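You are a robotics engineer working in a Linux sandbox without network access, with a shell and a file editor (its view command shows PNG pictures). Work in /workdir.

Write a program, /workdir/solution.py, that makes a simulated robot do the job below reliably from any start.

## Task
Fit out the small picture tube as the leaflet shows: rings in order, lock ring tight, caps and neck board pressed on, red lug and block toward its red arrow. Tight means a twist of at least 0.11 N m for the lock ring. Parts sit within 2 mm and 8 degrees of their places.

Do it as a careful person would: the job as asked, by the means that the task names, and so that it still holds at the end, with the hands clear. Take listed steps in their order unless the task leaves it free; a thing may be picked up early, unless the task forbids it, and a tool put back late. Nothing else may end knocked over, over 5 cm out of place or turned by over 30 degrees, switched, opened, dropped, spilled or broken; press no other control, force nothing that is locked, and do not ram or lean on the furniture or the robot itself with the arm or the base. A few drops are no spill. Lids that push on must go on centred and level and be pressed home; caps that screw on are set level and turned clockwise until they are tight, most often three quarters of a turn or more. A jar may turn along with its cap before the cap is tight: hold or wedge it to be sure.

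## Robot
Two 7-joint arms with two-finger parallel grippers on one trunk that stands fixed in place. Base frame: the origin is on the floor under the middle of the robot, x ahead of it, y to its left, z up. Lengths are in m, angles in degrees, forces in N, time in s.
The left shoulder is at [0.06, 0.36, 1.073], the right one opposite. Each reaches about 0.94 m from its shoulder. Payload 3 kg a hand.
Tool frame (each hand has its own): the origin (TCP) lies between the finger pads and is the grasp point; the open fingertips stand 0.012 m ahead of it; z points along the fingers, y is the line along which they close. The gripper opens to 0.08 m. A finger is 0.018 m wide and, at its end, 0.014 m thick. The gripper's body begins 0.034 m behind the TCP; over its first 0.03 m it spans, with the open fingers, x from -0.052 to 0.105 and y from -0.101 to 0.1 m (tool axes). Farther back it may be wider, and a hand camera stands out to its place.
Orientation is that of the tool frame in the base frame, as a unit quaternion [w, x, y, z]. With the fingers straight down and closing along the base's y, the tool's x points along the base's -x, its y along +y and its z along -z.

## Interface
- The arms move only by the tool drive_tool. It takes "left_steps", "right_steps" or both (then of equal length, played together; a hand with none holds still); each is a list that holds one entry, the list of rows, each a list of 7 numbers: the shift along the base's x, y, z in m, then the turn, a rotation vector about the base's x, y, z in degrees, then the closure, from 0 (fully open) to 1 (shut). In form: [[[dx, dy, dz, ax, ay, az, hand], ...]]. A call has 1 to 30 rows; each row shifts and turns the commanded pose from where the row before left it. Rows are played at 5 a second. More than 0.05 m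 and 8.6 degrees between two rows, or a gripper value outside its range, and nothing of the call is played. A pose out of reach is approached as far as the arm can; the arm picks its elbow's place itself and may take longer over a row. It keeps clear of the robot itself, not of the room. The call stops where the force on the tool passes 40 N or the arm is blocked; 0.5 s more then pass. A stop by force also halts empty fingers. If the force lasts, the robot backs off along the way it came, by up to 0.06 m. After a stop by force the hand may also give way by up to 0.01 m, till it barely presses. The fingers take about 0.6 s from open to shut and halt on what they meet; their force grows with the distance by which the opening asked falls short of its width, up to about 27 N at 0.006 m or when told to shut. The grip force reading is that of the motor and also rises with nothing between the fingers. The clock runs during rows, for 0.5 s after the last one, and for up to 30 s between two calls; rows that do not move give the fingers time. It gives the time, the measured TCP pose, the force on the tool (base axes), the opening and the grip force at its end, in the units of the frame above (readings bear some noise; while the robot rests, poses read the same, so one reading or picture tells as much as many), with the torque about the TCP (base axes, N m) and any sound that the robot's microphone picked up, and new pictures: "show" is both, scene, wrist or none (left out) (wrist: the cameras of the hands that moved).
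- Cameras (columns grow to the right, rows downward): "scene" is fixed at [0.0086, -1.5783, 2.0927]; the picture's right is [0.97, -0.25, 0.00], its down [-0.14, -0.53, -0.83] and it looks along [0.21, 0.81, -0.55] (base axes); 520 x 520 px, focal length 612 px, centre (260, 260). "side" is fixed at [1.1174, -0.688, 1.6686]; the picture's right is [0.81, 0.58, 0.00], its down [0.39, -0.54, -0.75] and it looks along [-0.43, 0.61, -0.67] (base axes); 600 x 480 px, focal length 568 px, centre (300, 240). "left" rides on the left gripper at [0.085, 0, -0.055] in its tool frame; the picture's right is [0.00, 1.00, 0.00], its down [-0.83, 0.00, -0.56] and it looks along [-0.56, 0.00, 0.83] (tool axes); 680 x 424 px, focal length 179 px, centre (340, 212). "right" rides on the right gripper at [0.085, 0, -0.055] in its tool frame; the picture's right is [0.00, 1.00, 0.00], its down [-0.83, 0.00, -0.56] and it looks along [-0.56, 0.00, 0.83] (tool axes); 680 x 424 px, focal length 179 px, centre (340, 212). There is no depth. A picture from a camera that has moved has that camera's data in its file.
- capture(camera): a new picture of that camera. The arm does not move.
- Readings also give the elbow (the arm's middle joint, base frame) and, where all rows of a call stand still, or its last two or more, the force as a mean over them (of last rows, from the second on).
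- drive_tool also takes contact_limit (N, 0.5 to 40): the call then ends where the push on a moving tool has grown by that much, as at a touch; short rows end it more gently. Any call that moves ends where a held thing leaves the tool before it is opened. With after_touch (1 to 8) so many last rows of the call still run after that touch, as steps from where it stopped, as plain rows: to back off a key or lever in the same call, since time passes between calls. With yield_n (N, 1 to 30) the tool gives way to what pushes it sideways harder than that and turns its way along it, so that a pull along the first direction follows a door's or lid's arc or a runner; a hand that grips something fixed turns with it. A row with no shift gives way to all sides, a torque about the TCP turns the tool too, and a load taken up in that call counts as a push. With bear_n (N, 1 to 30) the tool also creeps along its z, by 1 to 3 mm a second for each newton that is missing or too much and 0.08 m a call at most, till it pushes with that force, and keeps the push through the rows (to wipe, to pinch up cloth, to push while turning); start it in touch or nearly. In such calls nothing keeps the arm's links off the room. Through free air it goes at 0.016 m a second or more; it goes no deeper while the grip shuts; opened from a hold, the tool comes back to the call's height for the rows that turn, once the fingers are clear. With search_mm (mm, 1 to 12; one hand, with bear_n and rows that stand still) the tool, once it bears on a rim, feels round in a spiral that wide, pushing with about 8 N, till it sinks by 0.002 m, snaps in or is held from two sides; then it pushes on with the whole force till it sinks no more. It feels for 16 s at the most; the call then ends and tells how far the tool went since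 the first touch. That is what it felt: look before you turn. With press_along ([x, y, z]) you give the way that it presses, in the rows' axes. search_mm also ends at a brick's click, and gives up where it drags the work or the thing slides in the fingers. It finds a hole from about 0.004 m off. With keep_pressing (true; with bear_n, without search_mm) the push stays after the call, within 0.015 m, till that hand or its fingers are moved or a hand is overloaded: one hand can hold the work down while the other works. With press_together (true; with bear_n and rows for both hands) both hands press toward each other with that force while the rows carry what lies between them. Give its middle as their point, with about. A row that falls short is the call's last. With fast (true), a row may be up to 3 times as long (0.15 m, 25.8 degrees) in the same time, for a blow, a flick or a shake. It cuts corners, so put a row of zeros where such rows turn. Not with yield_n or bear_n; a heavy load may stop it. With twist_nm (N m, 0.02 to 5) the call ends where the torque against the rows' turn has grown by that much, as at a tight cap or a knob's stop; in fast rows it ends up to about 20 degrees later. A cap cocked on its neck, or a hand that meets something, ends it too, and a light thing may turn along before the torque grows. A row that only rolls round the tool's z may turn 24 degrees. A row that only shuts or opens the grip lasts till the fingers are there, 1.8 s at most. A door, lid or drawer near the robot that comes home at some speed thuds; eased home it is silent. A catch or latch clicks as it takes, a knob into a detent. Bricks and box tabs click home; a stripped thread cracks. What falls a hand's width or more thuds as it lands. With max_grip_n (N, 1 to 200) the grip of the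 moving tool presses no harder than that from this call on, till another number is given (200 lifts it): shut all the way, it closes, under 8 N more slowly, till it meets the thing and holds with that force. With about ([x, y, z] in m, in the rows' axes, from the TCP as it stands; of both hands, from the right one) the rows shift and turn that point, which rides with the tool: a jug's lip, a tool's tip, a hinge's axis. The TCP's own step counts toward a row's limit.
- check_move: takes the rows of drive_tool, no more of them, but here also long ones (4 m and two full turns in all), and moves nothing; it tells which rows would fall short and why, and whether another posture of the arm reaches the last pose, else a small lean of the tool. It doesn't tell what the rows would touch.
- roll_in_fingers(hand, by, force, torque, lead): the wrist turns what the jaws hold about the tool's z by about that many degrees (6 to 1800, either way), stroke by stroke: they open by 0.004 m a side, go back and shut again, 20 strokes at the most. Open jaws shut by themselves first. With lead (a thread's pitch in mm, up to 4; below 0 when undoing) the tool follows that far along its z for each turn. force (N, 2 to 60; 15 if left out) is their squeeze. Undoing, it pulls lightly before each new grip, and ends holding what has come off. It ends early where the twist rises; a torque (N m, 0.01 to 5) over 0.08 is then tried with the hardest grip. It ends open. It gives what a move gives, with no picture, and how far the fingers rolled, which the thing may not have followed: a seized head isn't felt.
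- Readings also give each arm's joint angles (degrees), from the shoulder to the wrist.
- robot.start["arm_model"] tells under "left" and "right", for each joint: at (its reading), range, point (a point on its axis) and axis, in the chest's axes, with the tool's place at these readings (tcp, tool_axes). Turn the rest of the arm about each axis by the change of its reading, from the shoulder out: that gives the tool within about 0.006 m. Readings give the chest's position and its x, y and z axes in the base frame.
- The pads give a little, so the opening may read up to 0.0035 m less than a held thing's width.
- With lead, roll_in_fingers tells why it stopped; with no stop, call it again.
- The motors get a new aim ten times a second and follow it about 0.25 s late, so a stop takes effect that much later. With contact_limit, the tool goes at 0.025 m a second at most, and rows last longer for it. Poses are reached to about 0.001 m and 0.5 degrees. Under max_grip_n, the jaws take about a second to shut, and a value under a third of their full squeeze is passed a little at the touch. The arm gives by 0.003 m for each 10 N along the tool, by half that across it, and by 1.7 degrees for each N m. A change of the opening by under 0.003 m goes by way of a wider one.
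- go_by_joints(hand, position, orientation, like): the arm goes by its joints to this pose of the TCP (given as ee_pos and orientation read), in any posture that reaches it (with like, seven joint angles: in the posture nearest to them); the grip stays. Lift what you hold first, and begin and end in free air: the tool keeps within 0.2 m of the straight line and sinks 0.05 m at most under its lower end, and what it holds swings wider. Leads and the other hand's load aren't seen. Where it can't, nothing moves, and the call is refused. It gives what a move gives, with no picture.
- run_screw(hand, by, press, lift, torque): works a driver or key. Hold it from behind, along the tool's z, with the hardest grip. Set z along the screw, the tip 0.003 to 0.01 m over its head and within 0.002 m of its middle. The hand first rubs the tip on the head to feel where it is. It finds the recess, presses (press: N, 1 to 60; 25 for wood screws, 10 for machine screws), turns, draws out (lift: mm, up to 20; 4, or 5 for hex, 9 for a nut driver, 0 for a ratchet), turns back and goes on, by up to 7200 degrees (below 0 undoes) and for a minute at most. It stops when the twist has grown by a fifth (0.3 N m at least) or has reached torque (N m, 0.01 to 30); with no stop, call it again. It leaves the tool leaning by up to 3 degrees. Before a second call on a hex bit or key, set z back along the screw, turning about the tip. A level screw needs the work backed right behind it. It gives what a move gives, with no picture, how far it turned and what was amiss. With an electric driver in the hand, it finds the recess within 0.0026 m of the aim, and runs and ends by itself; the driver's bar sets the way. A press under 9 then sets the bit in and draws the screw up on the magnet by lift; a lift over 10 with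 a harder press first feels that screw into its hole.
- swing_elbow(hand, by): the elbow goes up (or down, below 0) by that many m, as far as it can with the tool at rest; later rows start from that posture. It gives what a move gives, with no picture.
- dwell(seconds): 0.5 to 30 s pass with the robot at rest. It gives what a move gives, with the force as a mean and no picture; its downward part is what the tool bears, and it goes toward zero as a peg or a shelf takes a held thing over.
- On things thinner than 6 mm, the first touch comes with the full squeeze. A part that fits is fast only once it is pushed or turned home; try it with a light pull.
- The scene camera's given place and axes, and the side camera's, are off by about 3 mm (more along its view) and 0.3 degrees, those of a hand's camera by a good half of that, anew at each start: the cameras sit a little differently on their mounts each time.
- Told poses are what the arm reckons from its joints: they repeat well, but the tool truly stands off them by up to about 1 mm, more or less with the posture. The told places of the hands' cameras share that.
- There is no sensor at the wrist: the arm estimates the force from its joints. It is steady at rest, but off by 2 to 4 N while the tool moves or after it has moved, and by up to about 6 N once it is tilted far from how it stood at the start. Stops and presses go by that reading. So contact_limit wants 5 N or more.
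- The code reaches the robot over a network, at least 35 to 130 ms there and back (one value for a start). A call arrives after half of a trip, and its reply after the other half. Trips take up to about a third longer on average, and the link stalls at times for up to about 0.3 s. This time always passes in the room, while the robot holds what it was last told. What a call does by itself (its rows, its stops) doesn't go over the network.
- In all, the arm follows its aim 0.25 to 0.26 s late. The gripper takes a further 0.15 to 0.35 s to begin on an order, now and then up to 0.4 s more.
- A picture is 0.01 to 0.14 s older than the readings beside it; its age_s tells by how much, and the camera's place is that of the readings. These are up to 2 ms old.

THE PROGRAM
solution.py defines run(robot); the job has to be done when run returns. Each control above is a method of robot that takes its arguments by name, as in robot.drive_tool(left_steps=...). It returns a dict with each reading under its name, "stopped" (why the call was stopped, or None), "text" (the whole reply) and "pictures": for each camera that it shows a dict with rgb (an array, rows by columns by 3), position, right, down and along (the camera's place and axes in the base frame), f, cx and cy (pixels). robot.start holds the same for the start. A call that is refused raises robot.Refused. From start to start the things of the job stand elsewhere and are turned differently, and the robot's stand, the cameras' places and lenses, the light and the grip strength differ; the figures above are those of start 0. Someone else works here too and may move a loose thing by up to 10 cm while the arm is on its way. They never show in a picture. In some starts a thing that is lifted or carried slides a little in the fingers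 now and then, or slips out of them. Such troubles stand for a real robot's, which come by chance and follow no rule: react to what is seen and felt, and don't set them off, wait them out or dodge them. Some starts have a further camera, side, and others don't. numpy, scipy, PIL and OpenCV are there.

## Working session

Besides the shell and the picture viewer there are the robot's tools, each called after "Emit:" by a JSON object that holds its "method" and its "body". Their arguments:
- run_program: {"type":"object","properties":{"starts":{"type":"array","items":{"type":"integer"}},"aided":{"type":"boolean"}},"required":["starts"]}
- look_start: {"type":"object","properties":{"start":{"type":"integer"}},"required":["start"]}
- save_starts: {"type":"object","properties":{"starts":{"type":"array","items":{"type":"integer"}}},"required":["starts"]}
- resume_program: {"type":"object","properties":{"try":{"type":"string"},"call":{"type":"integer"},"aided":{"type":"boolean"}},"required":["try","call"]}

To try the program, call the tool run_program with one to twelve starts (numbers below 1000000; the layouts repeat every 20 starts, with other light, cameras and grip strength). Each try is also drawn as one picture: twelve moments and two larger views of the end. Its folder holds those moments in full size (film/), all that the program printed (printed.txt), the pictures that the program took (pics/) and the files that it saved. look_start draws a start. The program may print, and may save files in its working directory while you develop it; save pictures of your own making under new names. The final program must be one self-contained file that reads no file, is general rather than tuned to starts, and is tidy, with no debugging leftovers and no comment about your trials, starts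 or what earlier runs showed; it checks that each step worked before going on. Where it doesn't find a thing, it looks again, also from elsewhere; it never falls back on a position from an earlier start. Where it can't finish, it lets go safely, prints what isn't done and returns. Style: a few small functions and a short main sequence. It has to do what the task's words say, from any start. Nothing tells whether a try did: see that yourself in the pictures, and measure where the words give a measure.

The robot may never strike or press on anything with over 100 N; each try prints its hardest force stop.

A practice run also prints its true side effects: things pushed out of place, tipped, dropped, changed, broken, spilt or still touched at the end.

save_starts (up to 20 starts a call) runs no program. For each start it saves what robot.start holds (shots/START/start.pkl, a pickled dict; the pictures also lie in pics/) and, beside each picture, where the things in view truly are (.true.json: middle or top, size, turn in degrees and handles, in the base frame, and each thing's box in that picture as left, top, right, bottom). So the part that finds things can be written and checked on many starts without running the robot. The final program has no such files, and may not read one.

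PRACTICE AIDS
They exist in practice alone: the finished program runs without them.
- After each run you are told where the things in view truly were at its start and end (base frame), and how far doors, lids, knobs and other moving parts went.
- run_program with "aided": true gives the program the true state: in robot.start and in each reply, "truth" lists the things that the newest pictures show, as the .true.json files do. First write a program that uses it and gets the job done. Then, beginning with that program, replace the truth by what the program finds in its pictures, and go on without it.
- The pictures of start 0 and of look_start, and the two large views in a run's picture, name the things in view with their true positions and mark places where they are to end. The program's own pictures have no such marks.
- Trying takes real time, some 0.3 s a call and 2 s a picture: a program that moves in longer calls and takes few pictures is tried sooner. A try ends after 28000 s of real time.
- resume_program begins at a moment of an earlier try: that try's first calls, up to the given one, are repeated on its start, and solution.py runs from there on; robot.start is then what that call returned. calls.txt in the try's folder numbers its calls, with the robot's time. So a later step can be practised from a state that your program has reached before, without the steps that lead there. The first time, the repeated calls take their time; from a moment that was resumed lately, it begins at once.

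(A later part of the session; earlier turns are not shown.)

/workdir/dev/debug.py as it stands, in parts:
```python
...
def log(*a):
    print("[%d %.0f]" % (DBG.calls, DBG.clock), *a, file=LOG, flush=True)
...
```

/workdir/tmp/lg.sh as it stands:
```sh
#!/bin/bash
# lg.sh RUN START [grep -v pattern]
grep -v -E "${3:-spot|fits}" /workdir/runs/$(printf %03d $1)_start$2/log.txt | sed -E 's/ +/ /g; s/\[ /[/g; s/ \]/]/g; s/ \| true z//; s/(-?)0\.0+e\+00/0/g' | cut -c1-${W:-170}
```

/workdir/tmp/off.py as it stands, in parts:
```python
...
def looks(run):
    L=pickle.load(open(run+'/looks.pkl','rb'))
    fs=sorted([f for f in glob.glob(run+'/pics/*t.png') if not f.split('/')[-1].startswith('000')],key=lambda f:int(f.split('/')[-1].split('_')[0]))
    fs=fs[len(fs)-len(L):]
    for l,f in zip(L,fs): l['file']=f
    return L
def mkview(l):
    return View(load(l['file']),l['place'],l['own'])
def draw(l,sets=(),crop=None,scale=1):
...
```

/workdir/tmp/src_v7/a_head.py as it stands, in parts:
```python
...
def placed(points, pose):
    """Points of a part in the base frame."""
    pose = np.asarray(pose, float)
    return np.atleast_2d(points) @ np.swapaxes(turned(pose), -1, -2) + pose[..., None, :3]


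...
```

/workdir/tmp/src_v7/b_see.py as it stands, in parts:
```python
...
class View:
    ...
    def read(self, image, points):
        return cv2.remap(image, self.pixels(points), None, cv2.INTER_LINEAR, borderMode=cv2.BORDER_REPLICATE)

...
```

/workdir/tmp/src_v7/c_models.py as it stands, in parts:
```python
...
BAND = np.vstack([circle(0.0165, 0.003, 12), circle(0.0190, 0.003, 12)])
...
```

Emit:
{"method": "run_program", "body": {"starts": [87,95,96,103,105,108,110,114,118,102,106,107]}}

```text
start 87: the program ran to its end; ended at 1663 s after 951 calls; force stops 0; side effects: none; picture: runs/032_start87/film.png
truly, at the start (base frame, m): small picture tube middle [0.687, 0.253, 1.031], turned 174.0 degrees; degaussing coil middle [0.624, 0.631, 0.92], turned -96.0 degrees; small yoke middle [0.627, 0.673, 0.955], turned -96.0 degrees; magnet ring middle [0.63, -0.003, 0.919], turned -9.0 degrees; magnet ring middle [0.698, 0.065, 0.919], turned 0.0 degrees; spacer ring middle [0.562, -0.071, 0.919], turned -90.0 degrees; magnet ring middle [0.562, 0.065, 0.919], turned -9.0 degrees; magnet ring middle [0.63, -0.071, 0.919], turned 0.0 degrees; spacer ring middle [0.698, -0.003, 0.919], turned -90.0 degrees; magnet ring middle [0.63, 0.065, 0.919], turned -9.0 degrees; magnet ring middle [0.562, -0.003, 0.919], turned 0.0 degrees; push-on cap middle [0.502, -0.149, 0.908], turned -153.0 degrees; push-on cap middle [0.754, -0.013, 0.908], turned -93.0 degrees; push-on cap middle [0.665, -0.182, 0.908], turned -54.0 degrees; push-on cap middle [0.752, -0.177, 0.908], turned 45.0 degrees; lock ring middle [0.698, -0.071, 0.923], turned -90.0 degrees
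truly, at the end (base frame, m): small picture tube middle [0.652, 0.257, 1.031], turned 173.0 degrees; degaussing coil middle [0.651, 0.257, 0.972], turned 172.0 degrees; small yoke middle [0.653, 0.262, 1.069], turned 170.0 degrees; magnet ring middle [0.652, 0.257, 1.081], turned -49.0 degrees; magnet ring middle [0.652, 0.258, 1.084], turned -19.0 degrees; spacer ring middle [0.652, 0.257, 1.087], turned -79.0 degrees; magnet ring middle [0.653, 0.258, 1.09], turned -19.0 degrees; magnet ring middle [0.652, 0.258, 1.093], turned 58.0 degrees; spacer ring middle [0.653, 0.258, 1.096], turned -94.0 degrees; magnet ring middle [0.652, 0.257, 1.102], turned 9.0 degrees; magnet ring middle [0.652, 0.257, 1.099], turned 55.0 degrees; push-on cap middle [0.522, 0.179, 0.977], turned -3.0 degrees; push-on cap middle [0.758, 0.148, 0.977], turned 8.0 degrees; push-on cap middle [0.547, 0.367, 0.977], turned 72.0 degrees; push-on cap middle [0.783, 0.336, 0.977], turned -83.0 degrees; lock ring middle [0.652, 0.257, 1.109], turned -5.0 degrees
Trouble with a black ring: the ring doesn't go onto the sleeve.
All done.

start 95: the program ran to its end; ended at 1266 s after 797 calls; force stops 0; side effects: none; picture: runs/032_start95/film.png
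truly, at the start (base frame, m): small picture tube middle [0.706, 0.133, 1.031], turned -90.0 degrees; degaussing coil middle [0.685, 0.437, 0.92], turned -90.0 degrees; small yoke middle [0.684, 0.479, 0.955], turned -90.0 degrees; magnet ring middle [0.68, -0.153, 0.919], turned -9.0 degrees; magnet ring middle [0.748, -0.085, 0.919], turned 0.0 degrees; spacer ring middle [0.612, -0.221, 0.919], turned -90.0 degrees; magnet ring middle [0.612, -0.085, 0.919], turned -9.0 degrees; magnet ring middle [0.68, -0.221, 0.919], turned 0.0 degrees; spacer ring middle [0.748, -0.153, 0.919], turned -90.0 degrees; magnet ring middle [0.68, -0.085, 0.919], turned -9.0 degrees; magnet ring middle [0.612, -0.153, 0.919], turned 0.0 degrees; push-on cap middle [0.664, -0.364, 0.908], turned -48.0 degrees; push-on cap middle [0.661, -0.326, 0.908], turned 83.0 degrees; push-on cap middle [0.625, -0.353, 0.908], turned -24.0 degrees; push-on cap middle [0.707, -0.029, 0.908], turned 101.0 degrees; lock ring middle [0.748, -0.221, 0.923], turned -90.0 degrees
truly, at the end (base frame, m): small picture tube middle [0.706, 0.133, 1.031], turned -90.0 degrees; degaussing coil middle [0.707, 0.134, 0.972], turned -90.0 degrees; small yoke middle [0.701, 0.133, 1.069], turned -90.0 degrees; magnet ring middle [0.706, 0.133, 1.081], turned 46.0 degrees; magnet ring middle [0.706, 0.133, 1.084], turned -22.0 degrees; spacer ring middle [0.706, 0.133, 1.087], turned -54.0 degrees; magnet ring middle [0.706, 0.133, 1.093], turned -46.0 degrees; magnet ring middle [0.706, 0.133, 1.09], turned 36.0 degrees; spacer ring middle [0.706, 0.133, 1.096], turned -56.0 degrees; magnet ring middle [0.706, 0.133, 1.102], turned -33.0 degrees; magnet ring middle [0.706, 0.133, 1.099], turned 4.0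 degrees; push-on cap middle [0.611, 0.253, 0.977], turned 72.0 degrees; push-on cap middle [0.801, 0.014, 0.977], turned -150.0 degrees; push-on cap middle [0.611, 0.015, 0.977], turned 57.0 degrees; push-on cap middle [0.801, 0.252, 0.977], turned 47.0 degrees; lock ring middle [0.706, 0.133, 1.109], turned -78.0 degrees
Trouble with a cap: the fingers came down on something.
All done.

start 96: the program ran to its end; ended at 1562 s after 934 calls; force stops 0; side effects: none; picture: runs/032_start96/film.png
truly, at the start (base frame, m): small picture tube middle [0.766, 0.13, 1.031], turned -83.0 degrees; degaussing coil middle [0.731, 0.473, 0.92], turned -90.0 degrees; small yoke middle [0.73, 0.515, 0.955], turned -90.0 degrees; magnet ring middle [0.73, -0.153, 0.919], turned -9.0 degrees; magnet ring middle [0.798, -0.085, 0.919], turned 0.0 degrees; spacer ring middle [0.662, -0.221, 0.919], turned -90.0 degrees; magnet ring middle [0.662, -0.085, 0.919], turned -9.0 degrees; magnet ring middle [0.73, -0.221, 0.919], turned 0.0 degrees; spacer ring middle [0.798, -0.153, 0.919], turned -90.0 degrees; magnet ring middle [0.73, -0.085, 0.919], turned -9.0 degrees; magnet ring middle [0.662, -0.153, 0.919], turned 0.0 degrees; push-on cap middle [0.815, -0.383, 0.908], turned -29.0 degrees; push-on cap middle [0.762, -0.364, 0.908], turned 163.0 degrees; push-on cap middle [0.706, -0.374, 0.908], turned -60.0 degrees; push-on cap middle [0.733, -0.331, 0.908], turned -15.0 degrees; lock ring middle [0.798, -0.221, 0.923], turned -90.0 degrees
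truly, at the end (base frame, m): small picture tube middle [0.765, 0.131, 1.031], turned -82.0 degrees; degaussing coil middle [0.765, 0.131, 0.972], turned -83.0 degrees; small yoke middle [0.76, 0.13, 1.069], turned -81.0 degrees; magnet ring middle [0.766, 0.131, 1.081], turned 28.0 degrees; magnet ring middle [0.766, 0.131, 1.084], turned 0.0 degrees; spacer ring middle [0.766, 0.131, 1.087], turned -46.0 degrees; magnet ring middle [0.766, 0.131, 1.09], turned -40.0 degrees; magnet ring middle [0.766, 0.131, 1.093], turned 33.0 degrees; spacer ring middle [0.765, 0.131, 1.096], turned -57.0 degrees; magnet ring middle [0.765, 0.131, 1.102], turned -40.0 degrees; magnet ring middle [0.765, 0.131, 1.099], turned 28.0 degrees; push-on cap middle [0.687, 0.001, 0.977], turned 99.0 degrees; push-on cap middle [0.655, 0.237, 0.977], turned -114.0 degrees; push-on cap middle [0.844, 0.262, 0.977], turned 57.0 degrees; push-on cap middle [0.875, 0.026, 0.977], turned 86.0 degrees; lock ring middle [0.765, 0.131, 1.109], turned -71.0 degrees
Trouble with a cap: the fingers came down on something.
Trouble with a cap: the fingers came down on something.
Trouble with a cap: the fingers came down on something.
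All done.

start 103: the program ran to its end; ended at 1130 s after 709 calls; force stops 0; side effects: none; picture: runs/032_start103/film.png
truly, at the start (base frame, m): small picture tube middle [0.674, 0.282, 1.031], turned -92.0 degrees; degaussing coil middle [0.672, 0.608, 0.92], turned -87.0 degrees; small yoke middle [0.669, 0.649, 0.955], turned -87.0 degrees; magnet ring middle [0.697, 0.004, 0.919], turned -8.0 degrees; magnet ring middle [0.764, 0.073, 0.919], turned 1.0 degrees; spacer ring middle [0.631, -0.065, 0.919], turned -89.0 degrees; magnet ring middle [0.628, 0.071, 0.919], turned -8.0 degrees; magnet ring middle [0.699, -0.064, 0.919], turned 1.0 degrees; spacer ring middle [0.765, 0.005, 0.919], turned -89.0 degrees; magnet ring middle [0.696, 0.072, 0.919], turned -8.0 degrees; magnet ring middle [0.629, 0.003, 0.919], turned 1.0 degrees; push-on cap middle [0.616, -0.224, 0.908], turned 66.0 degrees; push-on cap middle [0.53, 0.231, 0.908], turned 166.0 degrees; push-on cap middle [0.549, -0.05, 0.908], turned 20.0 degrees; push-on cap middle [0.693, -0.205, 0.908], turned -84.0 degrees; lock ring middle [0.767, -0.063, 0.923], turned -89.0 degrees
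truly, at the end (base frame, m): small picture tube middle [0.671, 0.282, 1.031], turned -91.0 degrees; degaussing coil middle [0.672, 0.283, 0.972], turned -91.0 degrees; small yoke middle [0.666, 0.282, 1.069], turned -89.0 degrees; magnet ring middle [0.67, 0.282, 1.084], turned -32.0 degrees; magnet ring middle [0.67, 0.282, 1.081], turned -19.0 degrees; spacer ring middle [0.67, 0.282, 1.087], turned -103.0 degrees; magnet ring middle [0.67, 0.282, 1.09], turned -33.0 degrees; magnet ring middle [0.67, 0.282, 1.093], turned 37.0 degrees; spacer ring middle [0.67, 0.282, 1.096], turned -119.0 degrees; magnet ring middle [0.67, 0.282, 1.102], turned -22.0 degrees; magnet ring middle [0.67, 0.282, 1.099], turned 38.0 degrees; push-on cap middle [0.578, 0.403, 0.977], turned 118.0 degrees; push-on cap middle [0.768, 0.399, 0.977], turned 44.0 degrees; push-on cap middle [0.763, 0.161, 0.977], turned 79.0 degrees; push-on cap middle [0.573, 0.165, 0.977], turned 43.0 degrees; lock ring middle [0.67, 0.282, 1.109], turned -76.0 degrees
All done.

start 105: the program ran to its end; ended at 1688 s after 1028 calls; force stops 0; side effects: none; picture: runs/032_start105/film.png
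truly, at the start (base frame, m): small picture tube middle [0.73, 0.232, 1.031], turned -93.0 degrees; degaussing coil middle [0.712, 0.564, 0.92], turned -87.0 degrees; small yoke middle [0.709, 0.606, 0.955], turned -87.0 degrees; magnet ring middle [0.73, -0.053, 0.919], turned -9.0 degrees; magnet ring middle [0.798, 0.015, 0.919], turned 0.0 degrees; spacer ring middle [0.662, -0.121, 0.919], turned -90.0 degrees; magnet ring middle [0.662, 0.015, 0.919], turned -9.0 degrees; magnet ring middle [0.73, -0.121, 0.919], turned 0.0 degrees; spacer ring middle [0.798, -0.053, 0.919], turned -90.0 degrees; magnet ring middle [0.73, 0.015, 0.919], turned -9.0 degrees; magnet ring middle [0.662, -0.053, 0.919], turned 0.0 degrees; push-on cap middle [0.63, -0.266, 0.908], turned 14.0 degrees; push-on cap middle [0.601, -0.125, 0.908], turned -153.0 degrees; push-on cap middle [0.589, -0.168, 0.908], turned 25.0 degrees; push-on cap middle [0.779, -0.229, 0.908], turned -156.0 degrees; lock ring middle [0.798, -0.121, 0.923], turned -90.0 degrees
truly, at the end (base frame, m): small picture tube middle [0.73, 0.233, 1.031], turned -92.0 degrees; degaussing coil middle [0.729, 0.234, 0.972], turned -92.0 degrees; small yoke middle [0.725, 0.234, 1.069], turned -95.0 degrees; magnet ring middle [0.73, 0.233, 1.081], turned -24.0 degrees; magnet ring middle [0.73, 0.234, 1.084], turned -27.0 degrees; spacer ring middle [0.73, 0.234, 1.087], turned -107.0 degrees; magnet ring middle [0.73, 0.233, 1.09], turned -35.0 degrees; magnet ring middle [0.729, -0.121, 0.919], turned 0.0 degrees; spacer ring middle [0.798, -0.054, 0.919], turned -90.0 degrees; magnet ring middle [0.73, 0.015, 0.919], turned -9.0 degrees; magnet ring middle [0.662, -0.053, 0.919], turned 0.0 degrees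; push-on cap middle [0.82, 0.111, 0.977], turned 132.0 degrees; push-on cap middle [0.639, 0.356, 0.977], turned -22.0 degrees; push-on cap middle [0.829, 0.349, 0.977], turned -23.0 degrees; push-on cap middle [0.63, 0.118, 0.977], turned -71.0 degrees; lock ring middle [0.797, -0.122, 0.923], turned -90.0 degrees
Trouble with a green ring: the part doesn't stay where it was seen.
Trouble with a green ring: the part doesn't stay where it was seen.
Trouble with a green ring: the part doesn't stay where it was seen.
Trouble with a green ring: the part doesn't stay where it was seen.
Trouble with a green ring: the part doesn't stay where it was seen.
Trouble with a green ring: the part doesn't stay where it was seen.
Trouble with a green ring: the part doesn't stay where it was seen.
Not done: a green ring, a grey ring, a blue ring, a blue ring, a black ring, tightening the lock ring, turning the lug to the arrow, the neck board.

start 108: the program ran to its end; ended at 1096 s after 684 calls; force stops 0; side effects: none; picture: runs/032_start108/film.png
truly, at the start (base frame, m): small picture tube middle [0.604, 0.186, 1.031], turned -92.0 degrees; degaussing coil middle [0.582, 0.495, 0.92], turned -91.0 degrees; small yoke middle [0.582, 0.537, 0.955], turned -91.0 degrees; magnet ring middle [0.59, -0.104, 0.919], turned -12.0 degrees; magnet ring middle [0.662, -0.04, 0.919], turned -3.0 degrees; spacer ring middle [0.518, -0.168, 0.919], turned -93.0 degrees; magnet ring middle [0.526, -0.032, 0.919], turned -12.0 degrees; magnet ring middle [0.586, -0.172, 0.919], turned -3.0 degrees; spacer ring middle [0.658, -0.108, 0.919], turned -93.0 degrees; magnet ring middle [0.594, -0.036, 0.919], turned -12.0 degrees; magnet ring middle [0.522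, -0.1, 0.919], turned -3.0 degrees; push-on cap middle [0.543, -0.248, 0.916], turned -10.0 degrees; push-on cap middle [0.445, -0.078, 0.908], turned 8.0 degrees; push-on cap middle [0.44, 0.036, 0.908], turned 10.0 degrees; push-on cap middle [0.479, -0.299, 0.908], turned 2.0 degrees; lock ring middle [0.654, -0.176, 0.923], turned -93.0 degrees
truly, at the end (base frame, m): small picture tube middle [0.605, 0.187, 1.031], turned -91.0 degrees; degaussing coil middle [0.605, 0.186, 0.972], turned -91.0 degrees; small yoke middle [0.6, 0.187, 1.069], turned -91.0 degrees; magnet ring middle [0.605, 0.186, 1.084], turned 155.0 degrees; magnet ring middle [0.606, 0.187, 1.081], turned -42.0 degrees; spacer ring middle [0.606, 0.187, 1.087], turned -19.0 degrees; magnet ring middle [0.605, 0.186, 1.09], turned -41.0 degrees; magnet ring middle [0.605, 0.186, 1.093], turned 30.0 degrees; spacer ring middle [0.605, 0.186, 1.096], turned -133.0 degrees; magnet ring middle [0.605, 0.186, 1.102], turned -29.0 degrees; magnet ring middle [0.605, 0.186, 1.099], turned 26.0 degrees; push-on cap middle [0.512, 0.307, 0.977], turned 122.0 degrees; push-on cap middle [0.702, 0.304, 0.977], turned -99.0 degrees; push-on cap middle [0.698, 0.066, 0.977], turned 38.0 degrees; push-on cap middle [0.508, 0.069, 0.977], turned 120.0 degrees; lock ring middle [0.605, 0.186, 1.109], turned -101.0 degrees
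All done.

start 110: the program ran to its end; ended at 1115 s after 680 calls; force stops 0; side effects: none; picture: runs/032_start110/film.png
truly, at the start (base frame, m): small picture tube middle [0.554, 0.215, 1.031], turned -93.0 degrees; degaussing coil middle [0.522, 0.542, 0.92], turned -83.0 degrees; small yoke middle [0.516, 0.584, 0.955], turned -83.0 degrees; magnet ring middle [0.541, -0.056, 0.919], turned -13.0 degrees; magnet ring middle [0.613, 0.008, 0.919], turned -4.0 degrees; spacer ring middle [0.469, -0.119, 0.919], turned -94.0 degrees; magnet ring middle [0.478, 0.017, 0.919], turned -13.0 degrees; magnet ring middle [0.536, -0.124, 0.919], turned -4.0 degrees; spacer ring middle [0.609, -0.06, 0.919], turned -94.0 degrees; magnet ring middle [0.546, 0.012, 0.919], turned -13.0 degrees; magnet ring middle [0.473, -0.051, 0.919], turned -4.0 degrees; push-on cap middle [0.512, -0.284, 0.908], turned 176.0 degrees; push-on cap middle [0.63, -0.191, 0.916], turned -93.0 degrees; push-on cap middle [0.396, -0.047, 0.908], turned 11.0 degrees; push-on cap middle [0.61, -0.288, 0.908], turned -119.0 degrees; lock ring middle [0.604, -0.128, 0.923], turned -94.0 degrees
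truly, at the end (base frame, m): small picture tube middle [0.552, 0.215, 1.031], turned -93.0 degrees; degaussing coil middle [0.552, 0.215, 0.972], turned -93.0 degrees; small yoke middle [0.547, 0.215, 1.069], turned -94.0 degrees; magnet ring middle [0.552, 0.215, 1.084], turned -16.0 degrees; magnet ring middle [0.552, 0.214, 1.081], turned 2.0 degrees; spacer ring middle [0.552, 0.214, 1.087], turned -85.0 degrees; magnet ring middle [0.552, 0.214, 1.09], turned -11.0 degrees; magnet ring middle [0.552, 0.214, 1.093], turned 57.0 degrees; spacer ring middle [0.552, 0.214, 1.096], turned -105.0 degrees; magnet ring middle [0.552, 0.215, 1.102], turned -30.0 degrees; magnet ring middle [0.552, 0.215, 1.099], turned 55.0 degrees; push-on cap middle [0.451, 0.101, 0.977], turned -75.0 degrees; push-on cap middle [0.641, 0.091, 0.977], turned 11.0 degrees; push-on cap middle [0.463, 0.338, 0.977], turned 169.0 degrees; push-on cap middle [0.652, 0.329, 0.977], turned -151.0 degrees; lock ring middle [0.552, 0.215, 1.109], turned -68.0 degrees
All done.

start 114: the program ran to its end; ended at 1114 s after 725 calls; force stops 1, the hardest at 40 N; side effects: none; picture: runs/032_start114/film.png
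truly, at the start (base frame, m): small picture tube middle [0.548, 0.23, 1.031], turned -95.0 degrees; degaussing coil middle [0.515, 0.541, 0.92], turned -86.0 degrees; small yoke middle [0.511, 0.582, 0.955], turned -86.0 degrees; magnet ring middle [0.544, -0.041, 0.919], turned -10.0 degrees; magnet ring middle [0.613, 0.027, 0.919], turned -1.0 degrees; spacer ring middle [0.476, -0.108, 0.919], turned -91.0 degrees; magnet ring middle [0.477, 0.028, 0.919], turned -10.0 degrees; magnet ring middle [0.544, -0.109, 0.919], turned -1.0 degrees; spacer ring middle [0.612, -0.041, 0.919], turned -91.0 degrees; magnet ring middle [0.545, 0.027, 0.919], turned -10.0 degrees; magnet ring middle [0.476, -0.04, 0.919], turned -1.0 degrees; push-on cap middle [0.438, -0.231, 0.908], turned -22.0 degrees; push-on cap middle [0.452, -0.162, 0.916], turned -124.0 degrees; push-on cap middle [0.521, -0.175, 0.916], turned 38.0 degrees; push-on cap middle [0.412, -0.054, 0.908], turned 29.0 degrees; lock ring middle [0.612, -0.109, 0.923], turned -91.0 degrees
truly, at the end (base frame, m): small picture tube middle [0.546, 0.23, 1.031], turned -95.0 degrees; degaussing coil middle [0.547, 0.23, 0.972], turned -95.0 degrees; small yoke middle [0.542, 0.23, 1.069], turned -95.0 degrees; magnet ring middle [0.546, 0.23, 1.081], turned -6.0 degrees; magnet ring middle [0.546, 0.23, 1.084], turned -19.0 degrees; spacer ring middle [0.547, 0.23, 1.087], turned -99.0 degrees; magnet ring middle [0.547, 0.23, 1.09], turned -28.0 degrees; magnet ring middle [0.547, 0.23, 1.093], turned 40.0 degrees; spacer ring middle [0.546, 0.23, 1.096], turned -112.0 degrees; magnet ring middle [0.546, 0.23, 1.102], turned -15.0 degrees; magnet ring middle [0.546, 0.23, 1.099], turned 53.0 degrees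; push-on cap middle [0.442, 0.12, 0.977], turned 100.0 degrees; push-on cap middle [0.631, 0.103, 0.977], turned -99.0 degrees; push-on cap middle [0.462, 0.357, 0.977], turned -162.0 degrees; push-on cap middle [0.651, 0.341, 0.977], turned -95.0 degrees; lock ring middle [0.547, 0.23, 1.109], turned -73.0 degrees
Trouble with finding the parts: the red arrow isn't to be seen.
Trouble with finding the parts: the red arrow isn't to be seen.
All done.

start 118: the program ran to its end; ended at 1135 s after 714 calls; force stops 0; side effects: none; picture: runs/032_start118/film.png
truly, at the start (base frame, m): small picture tube middle [0.621, 0.226, 1.031], turned -86.0 degrees; degaussing coil middle [0.62, 0.541, 0.92], turned -84.0 degrees; small yoke middle [0.615, 0.583, 0.955], turned -84.0 degrees; magnet ring middle [0.63, -0.053, 0.919], turned -9.0 degrees; magnet ring middle [0.698, 0.015, 0.919], turned 0.0 degrees; spacer ring middle [0.562, -0.121, 0.919], turned -90.0 degrees; magnet ring middle [0.562, 0.015, 0.919], turned -9.0 degrees; magnet ring middle [0.63, -0.121, 0.919], turned 0.0 degrees; spacer ring middle [0.698, -0.053, 0.919], turned -90.0 degrees; magnet ring middle [0.63, 0.015, 0.919], turned -9.0 degrees; magnet ring middle [0.562, -0.053, 0.919], turned 0.0 degrees; push-on cap middle [0.651, -0.183, 0.916], turned 162.0 degrees; push-on cap middle [0.663, -0.242, 0.908], turned 149.0 degrees; push-on cap middle [0.508, -0.112, 0.908], turned -76.0 degrees; push-on cap middle [0.545, -0.27, 0.908], turned 77.0 degrees; lock ring middle [0.698, -0.121, 0.923], turned -90.0 degrees
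truly, at the end (base frame, m): small picture tube middle [0.676, 0.233, 1.031], turned -85.0 degrees; degaussing coil middle [0.676, 0.233, 0.972], turned -85.0 degrees; small yoke middle [0.671, 0.233, 1.069], turned -86.0 degrees; magnet ring middle [0.676, 0.233, 1.084], turned -38.0 degrees; magnet ring middle [0.677, 0.233, 1.081], turned -35.0 degrees; spacer ring middle [0.676, 0.233, 1.087], turned -115.0 degrees; magnet ring middle [0.676, 0.233, 1.09], turned -43.0 degrees; magnet ring middle [0.676, 0.233, 1.093], turned 24.0 degrees; spacer ring middle [0.676, 0.233, 1.096], turned -131.0 degrees; magnet ring middle [0.676, 0.233, 1.102], turned -30.0 degrees; magnet ring middle [0.676, 0.233, 1.099], turned 24.0 degrees; push-on cap middle [0.76, 0.36, 0.977], turned 51.0 degrees; push-on cap middle [0.592, 0.106, 0.977], turned -93.0 degrees; push-on cap middle [0.781, 0.123, 0.977], turned -40.0 degrees; push-on cap middle [0.571, 0.343, 0.977], turned 107.0 degrees; lock ring middle [0.676, 0.233, 1.109], turned -90.0 degrees
All done.

start 102: the program ran to its end; ended at 1215 s after 732 calls; force stops 0; side effects: none; picture: runs/032_start102/film.png
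truly, at the start (base frame, m): small picture tube middle [0.538, 0.134, 1.031], turned -85.0 degrees; degaussing coil middle [0.512, 0.463, 0.92], turned -88.0 degrees; small yoke middle [0.509, 0.505, 0.955], turned -88.0 degrees; magnet ring middle [0.53, -0.153, 0.919], turned -9.0 degrees; magnet ring middle [0.598, -0.085, 0.919], turned 0.0 degrees; spacer ring middle [0.462, -0.221, 0.919], turned -90.0 degrees; magnet ring middle [0.462, -0.085, 0.919], turned -9.0 degrees; magnet ring middle [0.53, -0.221, 0.919], turned 0.0 degrees; spacer ring middle [0.598, -0.153, 0.919], turned -90.0 degrees; magnet ring middle [0.53, -0.085, 0.919], turned -9.0 degrees; magnet ring middle [0.462, -0.153, 0.919], turned 0.0 degrees; push-on cap middle [0.403, -0.245, 0.908], turned -169.0 degrees; push-on cap middle [0.549, -0.372, 0.908], turned 142.0 degrees; push-on cap middle [0.415, -0.349, 0.908], turned -163.0 degrees; push-on cap middle [0.385, -0.113, 0.908], turned 41.0 degrees; lock ring middle [0.598, -0.221, 0.923], turned -90.0 degrees
truly, at the end (base frame, m): small picture tube middle [0.537, 0.134, 1.031], turned -85.0 degrees; degaussing coil middle [0.537, 0.134, 0.972], turned -84.0 degrees; small yoke middle [0.532, 0.134, 1.069], turned -85.0 degrees; magnet ring middle [0.537, 0.134, 1.081], turned 62.0 degrees; magnet ring middle [0.537, 0.134, 1.084], turned -54.0 degrees; spacer ring middle [0.537, 0.133, 1.087], turned -44.0 degrees; magnet ring middle [0.537, 0.133, 1.09], turned -38.0 degrees; magnet ring middle [0.537, 0.133, 1.093], turned 15.0 degrees; spacer ring middle [0.537, 0.134, 1.096], turned -47.0 degrees; magnet ring middle [0.537, 0.134, 1.102], turned -45.0 degrees; magnet ring middle [0.537, 0.134, 1.099], turned 16.0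 degrees; push-on cap middle [0.62, 0.262, 0.977], turned 73.0 degrees; push-on cap middle [0.431, 0.244, 0.977], turned -136.0 degrees; push-on cap middle [0.454, 0.007, 0.977], turned -61.0 degrees; push-on cap middle [0.643, 0.025, 0.977], turned 29.0 degrees; lock ring middle [0.537, 0.134, 1.109], turned -56.0 degrees
All done.

start 106: the program ran to its end; ended at 1160 s after 701 calls; force stops 0; side effects: none; picture: runs/032_start106/film.png
truly, at the start (base frame, m): small picture tube middle [0.675, 0.226, 1.031], turned -95.0 degrees; degaussing coil middle [0.613, 0.576, 0.92], turned -91.0 degrees; small yoke middle [0.612, 0.618, 0.955], turned -91.0 degrees; magnet ring middle [0.63, -0.053, 0.919], turned -9.0 degrees; magnet ring middle [0.698, 0.015, 0.919], turned 0.0 degrees; spacer ring middle [0.562, -0.121, 0.919], turned -90.0 degrees; magnet ring middle [0.562, 0.015, 0.919], turned -9.0 degrees; magnet ring middle [0.63, -0.121, 0.919], turned 0.0 degrees; spacer ring middle [0.698, -0.053, 0.919], turned -90.0 degrees; magnet ring middle [0.63, 0.015, 0.919], turned -9.0 degrees; magnet ring middle [0.562, -0.053, 0.919], turned 0.0 degrees; push-on cap middle [0.627, -0.248, 0.908], turned 55.0 degrees; push-on cap middle [0.67, -0.25, 0.908], turned -17.0 degrees; push-on cap middle [0.561, -0.285, 0.908], turned -166.0 degrees; push-on cap middle [0.534, -0.172, 0.916], turned 169.0 degrees; lock ring middle [0.698, -0.121, 0.923], turned -90.0 degrees
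truly, at the end (base frame, m): small picture tube middle [0.675, 0.224, 1.031], turned -95.0 degrees; degaussing coil middle [0.675, 0.225, 0.972], turned -95.0 degrees; small yoke middle [0.67, 0.225, 1.069], turned -93.0 degrees; magnet ring middle [0.675, 0.224, 1.084], turned 151.0 degrees; magnet ring middle [0.675, 0.224, 1.081], turned -29.0 degrees; spacer ring middle [0.675, 0.225, 1.087], turned -101.0 degrees; magnet ring middle [0.675, 0.225, 1.09], turned -35.0 degrees; magnet ring middle [0.675, 0.225, 1.093], turned 33.0 degrees; spacer ring middle [0.675, 0.225, 1.096], turned -97.0 degrees; magnet ring middle [0.675, 0.225, 1.102], turned -13.0 degrees; magnet ring middle [0.675, 0.225, 1.099], turned 33.0 degrees; push-on cap middle [0.759, 0.098, 0.977], turned 140.0 degrees; push-on cap middle [0.57, 0.114, 0.977], turned 137.0 degrees; push-on cap middle [0.78, 0.335, 0.977], turned -127.0 degrees; push-on cap middle [0.59, 0.351, 0.977], turned -135.0 degrees; lock ring middle [0.675, 0.225, 1.109], turned -84.0 degrees
All done.

start 107: the program ran to its end; ended at 1481 s after 925 calls; force stops 0; side effects: none; picture: runs/032_start107/film.png
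truly, at the start (base frame, m): small picture tube middle [0.687, 0.253, 1.031], turned 174.0 degrees; degaussing coil middle [0.624, 0.631, 0.92], turned -96.0 degrees; small yoke middle [0.627, 0.673, 0.955], turned -96.0 degrees; magnet ring middle [0.63, -0.003, 0.919], turned -9.0 degrees; magnet ring middle [0.698, 0.065, 0.919], turned 0.0 degrees; spacer ring middle [0.562, -0.071, 0.919], turned -90.0 degrees; magnet ring middle [0.562, 0.065, 0.919], turned -9.0 degrees; magnet ring middle [0.63, -0.071, 0.919], turned 0.0 degrees; spacer ring middle [0.698, -0.003, 0.919], turned -90.0 degrees; magnet ring middle [0.63, 0.065, 0.919], turned -9.0 degrees; magnet ring middle [0.562, -0.003, 0.919], turned 0.0 degrees; push-on cap middle [0.502, -0.149, 0.908], turned -153.0 degrees; push-on cap middle [0.754, -0.013, 0.908], turned -93.0 degrees; push-on cap middle [0.665, -0.182, 0.908], turned -54.0 degrees; push-on cap middle [0.752, -0.177, 0.908], turned 45.0 degrees; lock ring middle [0.698, -0.071, 0.923], turned -90.0 degrees
truly, at the end (base frame, m): small picture tube middle [0.654, 0.259, 1.031], turned 175.0 degrees; degaussing coil middle [0.653, 0.259, 0.972], turned 175.0 degrees; small yoke middle [0.654, 0.264, 1.069], turned 173.0 degrees; magnet ring middle [0.653, 0.259, 1.081], turned -49.0 degrees; magnet ring middle [0.654, 0.259, 1.084], turned -39.0 degrees; spacer ring middle [0.653, 0.259, 1.087], turned -111.0 degrees; magnet ring middle [0.653, 0.259, 1.09], turned -39.0 degrees; magnet ring middle [0.654, 0.259, 1.093], turned 29.0 degrees; spacer ring middle [0.654, 0.259, 1.096], turned -128.0 degrees; magnet ring middle [0.654, 0.259, 1.102], turned -35.0 degrees; magnet ring middle [0.654, 0.259, 1.099], turned 20.0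 degrees; push-on cap middle [0.544, 0.364, 0.977], turned -46.0 degrees; push-on cap middle [0.781, 0.343, 0.977], turned 175.0 degrees; push-on cap middle [0.527, 0.174, 0.977], turned 67.0 degrees; push-on cap middle [0.764, 0.153, 0.977], turned 141.0 degrees; lock ring middle [0.654, 0.259, 1.109], turned -86.0 degrees
Trouble with a cap: it slipped out of the fingers.
All done.
```

```bash
cd /workdir; W=190 tmp/lg.sh 32 105 "XXX" | awk '/===== a green ring/{n++} n==2' | head -34; echo; echo --- 114; W=240 tmp/lg.sh 32 114 "fits" | head -14; grep -h "40 N" runs/032_start114/log.txt | cut -c1-300; grep -B6 "40 N" runs/032_start114/log.txt | cut -c1-200; grep -h arrow runs/0{26,28,32}_start*/log.txt | grep -v == | grep -v TROUBLE | awk '{printf "%.2f ",$4}'
```

```text
[312 498] ===== a green ring
[312 498] way green None left 0.8 [0.7267 -0.12 0.9269 157.5 -40.] [0.7267 0.2324 1.1119 191.7812 -40.]
[317 505] spot green [0.7317 -0.1216 0.918 0. 0.] 0.42 
[325 520] spot green [0.7296 -0.1224 0.918 0. 0.] 0.53 
[325 520] way green None left 0.8 [0.7263 -0.121 0.9269 157.5 -40.] [0.7267 0.2324 1.1119 191.7812 -40.]
[333 534] spot green [0.7315 -0.1215 0.918 0. 0.] 0.43 
[341 548] spot green [0.7304 -0.1218 0.918 0. 0.] 0.55 
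[341 548] way green None left 0.8 [0.7271 -0.1204 0.9269 157.5 -40.] [0.7267 0.2324 1.1119 191.7812 -40.]
[349 562] spot green [0.7279 -0.1215 0.918 0. 0.] 0.41 
[357 576] spot green [0.7306 -0.1218 0.918 0. 0.] 0.56 
[357 576] way green None left 0.8 [0.7273 -0.1204 0.9269 157.5 -40.] [0.7267 0.2324 1.1119 191.7812 -40.]
[365 589] spot green [0.7281 -0.1207 0.918 0. 0.] 0.41 
[373 603] spot green [0.7306 -0.122 0.918 0. 0.] 0.56 
[373 603] way green None left 0.8 [0.7273 -0.1206 0.9269 157.5 -40.] [0.7267 0.2324 1.1119 191.7812 -40.]
[381 617] spot green [0.7278 -0.1213 0.918 0. 0.] 0.41 
[389 630] spot green [0.7308 -0.1222 0.918 0. 0.] 0.55 
[389 630] way green None left 0.8 [0.7275 -0.1208 0.9269 157.5 -40.] [0.7267 0.2324 1.1119 191.7812 -40.]
[397 643] spot green [0.728 -0.1228 0.918 0. 0.] 0.42 
[405 657] spot green [0.7304 -0.1225 0.918 0. 0.] 0.56 
[405 657] TROUBLE a green ring the part doesn't stay where it was seen

--- 114
[0 0] ===== finding the parts
[8 14] spot tube [0.9055 0.431 0.9 -88.125 0.] 0.60 
[13 19] tube tube [0.928 0.4433 0.9 -102.4062 0.] 0.18 
[13 19] spot tube [0.9855 0.3253 0.9 -23.25 0.] 0.69 
[18 24] tube tube [0.9761 0.3381 0.9 -16.1875 0.] 0.22 
[23 28] tube tube [0.9811 0.3385 0.9 -20.6875 0.] 0.21 
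[23 28] arrow 0.019999998
[23 28] TROUBLE finding the parts the red arrow isn't to be seen
[23 28] ===== finding the parts
[33 43] spot tube [0.913 0.44 0.9 -91.5 0.] 0.61 
[38 50] tube tube [0.9429 0.4454 0.9 -106.5312 0.] 0.22 
[43 53] tube tube [0.9491 0.4473 0.9 -114.2188 0.] 0.21 
[43 53] arrow 0.019999998
[43 53] TROUBLE finding the parts the red arrow isn't to be seen
[101 136]   >> l stopped in row 1 (left hand): the force on the tool passed its limit at 40 N (the readings are from after the stop) [  0.5581   0.3498   0.9802 -94.7188  10.1462] [-0.2 -0.3 -0.2]
[83 109] spot coil [  0.5153   0.5407   0.908  -86.125    0.    ] 0.77 
[88 115]    fits ['0.900/0:0.20', '0.908/0:0.32']
[88 115] fine coil [  0.5149   0.5407   0.908  -86.0625   0.    ] 0.31 
[92 120] took [-0.0002  0.0001 -0.0008 -0.0097 -0.0237] 0.0238
[98 128] in hand coil [ 0.0003  0.      0.0008 -0.0312 -0.4219] 0.26
[100 132] coil down [-0.0002  0.      0.0002  0.132  -0.2606] [-3.1  0.8  3.8]
[101 136]   >> l stopped in row 1 (left hand): the force on the tool passed its limit at 40 N (the readings are from after the stop) [  0.5581   0.3498   0.9802 -94.7188  10.1462] [-0.2 -0.3 -0.2]
0.75 0.71 0.77 0.71 0.77 0.76 0.83 0.63 0.63 0.83 0.75 0.84 0.81 0.75 0.69 0.71 0.73 0.75 0.77 0.89 0.80 0.78 0.67 0.72 0.83 0.75 0.77 0.78 0.66 0.78 0.81 0.02 0.02 0.77 0.77 0.73 0.80 0.79 
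```

```bash
cd /workdir && W=200 tmp/lg.sh 32 96 "fits|spot|tube tube|top" | grep -B5 "TROUBLE"; echo --- 87; W=220 tmp/lg.sh 32 87 "fits|spot" | grep -B12 -A22 "TROUBLE"
```

```text
[54 81] coil down [-0.0004 -0.0001 -0.0004 0.0278 0.0317] [-3.8 -1. 1.7]
[61 93] coil seated [0. 0.0003 0. -0.5938 0.2812] 0.20
[61 93] ===== a cap
[61 93] way cap None right 0.6 [0.7623 -0.3637 0.9191 90. -44.] [0.6523 0.2361 0.9871 172.7812 -44.]
[72 129] fine cap [0.7626 -0.3649 0.9 0. 0.] 0.68 
[76 134] TROUBLE a cap the fingers came down on something
--
[152 281] fine cap [0.7228 -0.3608 0.9 75.4688 90.] 0.55 
[152 281] way cap cap to move right 6.6 [0.723 -0.36 0.9172 75.4688 -20.] [0.6604 -0.2843 0.9252 345. -20.]
[158 290] fine cap [0.7058 -0.3747 0.9 0. 0.] 0.58 
[158 290] way cap None right 4.6 [0.7058 -0.3706 0.9191 90. -44.] [0.8737 0.0227 0.9871 225.0625 -44.]
[164 299] fine cap [0.7061 -0.3743 0.9 0. 0.] 0.65 
[168 305] TROUBLE a cap the fingers came down on something
[168 305] ===== a cap
[178 320] way cap None right 2.4 [0.7048 -0.3692 0.9183 285. 26.] [0.6572 -0.0871 0.9403 15. 26.]
[191 348] fine cap [0.7057 -0.3747 0.9 0. 0.] 0.67 
[196 354] TROUBLE a cap the fingers came down on something
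--- 87
[640 1104] ===== a black ring
[640 1104] way black None left 0.2 [0.6958 -0.0705 0.9345 165. -45.] [0.6499 0.2559 1.1265 190.0625 -45.]
[648 1114] fine black [0.6991 -0.0715 0.918 0. 0.] 0.42 
[653 1121] took [0.0004 -0.0004 0.0004 0.1828 0.1748] 0.0408
[660 1131] ring in hand [-0.0001 -0.0009 0.0045] 0.22
[660 1131] neck [0.0001 -0.0002] 0.64 tube [0.6528 0.2563 0.9 175.0625 0.] 0.46 
[663 1136] >> l stopped in row 13 (left hand): touch [0.6504 0.2564 1.1332 -169.8346 -44.8432] [-0.5 0. -1.5]
[664 1140] >> l the left tool went since the first touch: [0.0009, 0.0001, 0.0]|stopped in row 10 (left hand): it sank and bears again, or is held from two sides [0.6508 0.2567 1.1327 -170.0968 -44.827] [-0.3 -0.4 -1.7]
[665 1142] >> l stopped in row 2 (left hand): touch [0.6509 0.2565 1.1327 -170.1582 -44.8362] [-1. 1. -3.2]
[666 1146] >> l the left tool went since the first touch: [-0.0008, -0.0002, 0.0]|stopped in row 10 (left hand): it sank and bears again, or is held from two sides [0.6501 0.2563 1.1327 -169.7426 -45.1936] [-0.2 -0.5 -2.
[667 1148] >> l stopped in row 2 (left hand): touch [0.6501 0.2563 1.1326 -169.8731 -45.3469] [-0.2 1.2 -2.6]
[668 1153] >> l the left tool went since the first touch: [0.0002, 0.0003, -0.0001]|stopped in row 10 (left hand): it sank and bears again, or is held from two sides [0.6502 0.2566 1.1325 -169.8299 -45.1882] [0.3 -0.6 -1
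[668 1153] TROUBLE a black ring the ring doesn't go onto the sleeve
[668 1153] ===== a black ring
[675 1164] >> l stopped in row 6 (left hand): touch [0.6963 -0.0702 0.9407 -194.9751 -45.0512] [-0.2 0.1 -0.7]
[676 1165] >> l stopped in row 2 (left hand): touch [0.6963 -0.0701 0.9406 -194.887 -45.3321] [-0.8 0.9 -1.4]
[688 1183] tube tube [0.6518 0.2565 0.9 172.8438 0.] 0.39 
[688 1183] way black None left 0.3 [0.6964 -0.0708 0.9345 165. -45.] [0.6522 0.2537 1.1265 277.8438 -45.]
[696 1192] fine black [0.6988 -0.0702 0.918 0. 0.] 0.45 
[705 1201] stray black [0.6981 -0.071 0.9155 0. 0.] 0.49 
[710 1208] took [0.0005 0.0002 -0.0003 -0.0263 0.194] 0.0408
[717 1218] ring in hand [0.0019 -0. -0.0043] 0.30
[717 1218] neck [0.0003 0.0003] 0.63 tube [0.6521 0.2567 0.9 172.8438 0.] 0.41 
[721 1224] ring down [-0.0004 0.0012 0.0006 -0.0571 0.2643] [-3.5 0.7 -0.9]
[725 1230] >> l stopped in row 7 (left hand): touch [0.6523 0.2523 1.1352 -82.3834 -44.66] [-1.6 0. -1.2]
[725 1230] tamped -0.0007999999999999119 [-1.6 0. -1.2]
[725 1230] ===== tightening the lock ring
[730 1237] tube tube [0.6521 0.2565 0.9 173.0625 0.] 0.40 
[735 1241] lug yoke [0.6521 0.2565 1.022 176.0625 0.] 0.91 
[740 1250] neck [-0.0001 -0.0002] 0.89 tube [0.652 0.2563 0.9 173.0625 0.] 0.51 
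[740 1250] tightening left 7.9 [0.6497 0.258 1.121 323.0625 45.] 90 [0.6607 0.195 1.0338 98.0625 50.] 140
[750 1274] stop [0.0001 0.0001 -0.0006 0.1216 0.1565] [-0.6 0.9 -0.5]
[759 1291] 90 [-0.8 0. 2.2] 0.042 
[761 1294] stroke 0.04
[765 1305] 90 [0. -0.2 3.9] 0.042 
```

```bash
cd /workdir && cat > tmp/v5.py <<'E'
exec(open('/workdir/tmp/off.py').read())
L=looks('runs/032_start105'); ims=[]
for c in (317,325):
    l=[l for l in L if l['call']==c][0]; v=mkview(l)
    ims.append(draw(l,crop=((0.73,-0.121,0.92),70),scale=2.1))
    px=v.read(v.rgb,placed(BAND,np.array([0.7295,-0.121,0.918,0,0]))[None])[0]; h=np.log(px+7)
    print(c,px.mean(0),(h[:,0]-h[:,1]).mean(),(h[:,2]-h[:,1]).mean(), np.median(v.rgb[:260].reshape(-1,3),0))
L=looks('runs/032_start114')
ims2=[draw(l,scale=0.85) for l in L if l['call'] in (8,13,53,54,55,56)][:3]
W=Image.new('RGB',(1200,730))
W.paste(ims[0],(0,0)); W.paste(ims[1],(300,0))
for im,at in zip(ims2,((600,0),(0,365),(600,365))): W.paste(im,at)
W.save('tmp/a.png')
E
python3 tmp/v5.py; W=200 tmp/lg.sh 32 114 "fits" | sed -n 15,24p;  W=200 tmp/lg.sh 32 96 "fits|spot|tube tube|top|way|fine" | grep -B2 "TROUBLE"; for k in tube green purple blue grey black cap yoke coil board; do echo -n "$k: "; cat runs/0{26,28,32}_start*/log.txt | grep "spot $k " | sed -E 's/.*\] ([0-9.]+) .*/\1/' | sort -n | awk '{a[NR]=$1} END{printf "n=%d ",NR; for(i=1;i<=NR;i+=int(NR/25)+1) printf "%s ",a[i]; print ""}'; done
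```

```text
317 [ 82.0308 154.3754  80.2353] -0.5952231 -0.6151154 [nan nan nan]
325 [ 76.7059 108.6283  57.4341] -0.3251782 -0.5852671 [nan nan nan]
[43 53] ===== finding the parts
[53 67] spot tube [0.9123 0.4447 0.9 -93. 0.] 0.54 
[58 72] spot tube [0.5485 0.2342 0.9 -94.5 0.] 0.90 
[63 75] tube tube [0.5486 0.2308 0.9 -94.875 0.] 0.37 
[63 75] arrow 0.765502
[72 89] spot purple [0.5439 -0.0403 0.918 0. 0.] 0.87 
[72 89] spot purple [0.6119 0.0265 0.918 0. 0.] 0.72 
[72 89] spot grey [0.4762 -0.1069 0.918 0. 0.] 0.97 
[72 89] spot green [0.4769 0.0276 0.918 0. 0.] 0.83 
[72 89] spot green [0.5435 -0.1086 0.918 0. 0.] 0.74 
[61 93] coil seated [0. 0.0003 0. -0.5938 0.2812] 0.20
[61 93] ===== a cap
[76 134] TROUBLE a cap the fingers came down on something
--
[142 264] pressed True [-0.0022 -0.001 -0.0002 0.1964 -0.6424] [-2.1 3.5 0.7]
[144 266] ===== a cap
[168 305] TROUBLE a cap the fingers came down on something
[168 305] ===== a cap
[196 354] TROUBLE a cap the fingers came down on something
tube: n=42 0.54 0.58 0.60 0.67 0.69 0.72 0.73 0.73 0.77 0.79 0.82 0.85 0.86 0.88 0.90 0.91 0.91 0.92 0.92 0.93 0.93 
green: n=223 0.39 0.40 0.41 0.41 0.42 0.52 0.54 0.55 0.55 0.56 0.56 0.58 0.59 0.62 0.63 0.65 0.66 0.67 0.68 0.72 0.74 0.76 0.77 0.80 0.83 
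purple: n=144 0.44 0.60 0.62 0.65 0.67 0.69 0.71 0.72 0.73 0.74 0.76 0.76 0.76 0.78 0.79 0.80 0.80 0.81 0.82 0.83 0.86 0.87 0.89 0.91 
blue: n=146 0.41 0.53 0.57 0.60 0.62 0.64 0.66 0.68 0.70 0.72 0.73 0.75 0.76 0.77 0.77 0.78 0.79 0.81 0.82 0.83 0.84 0.85 0.87 0.91 0.93 
grey: n=141 0.93 0.95 0.95 0.96 0.97 0.97 0.97 0.98 0.98 0.98 0.98 0.98 0.99 0.99 0.99 0.99 0.99 0.99 0.99 0.99 0.99 0.99 1.00 1.00 
black: n=70 0.66 0.67 0.69 0.75 0.78 0.78 0.79 0.80 0.81 0.82 0.82 0.83 0.84 0.85 0.86 0.87 0.87 0.88 0.89 0.91 0.92 0.93 0.96 0.97 
cap: n=457 0.02 0.42 0.57 0.69 0.72 0.75 0.78 0.81 0.83 0.85 0.87 0.88 0.89 0.90 0.91 0.92 0.92 0.93 0.94 0.95 0.95 0.96 0.97 0.98 1.00 
yoke: n=111 0.59 0.61 0.64 0.65 0.67 0.68 0.68 0.69 0.70 0.70 0.71 0.71 0.72 0.72 0.73 0.73 0.74 0.75 0.75 0.76 0.78 0.80 0.92 
coil: n=74 0.41 0.48 0.54 0.60 0.61 0.61 0.61 0.62 0.62 0.63 0.64 0.66 0.66 0.68 0.70 0.71 0.73 0.73 0.74 0.74 0.75 0.76 0.77 0.78 0.80 
board: n=281 0.05 0.09 0.09 0.12 0.15 0.16 0.18 0.19 0.19 0.20 0.20 0.20 0.21 0.21 0.21 0.22 0.24 0.24 0.43 0.49 0.57 0.61 0.67 0.73 
```

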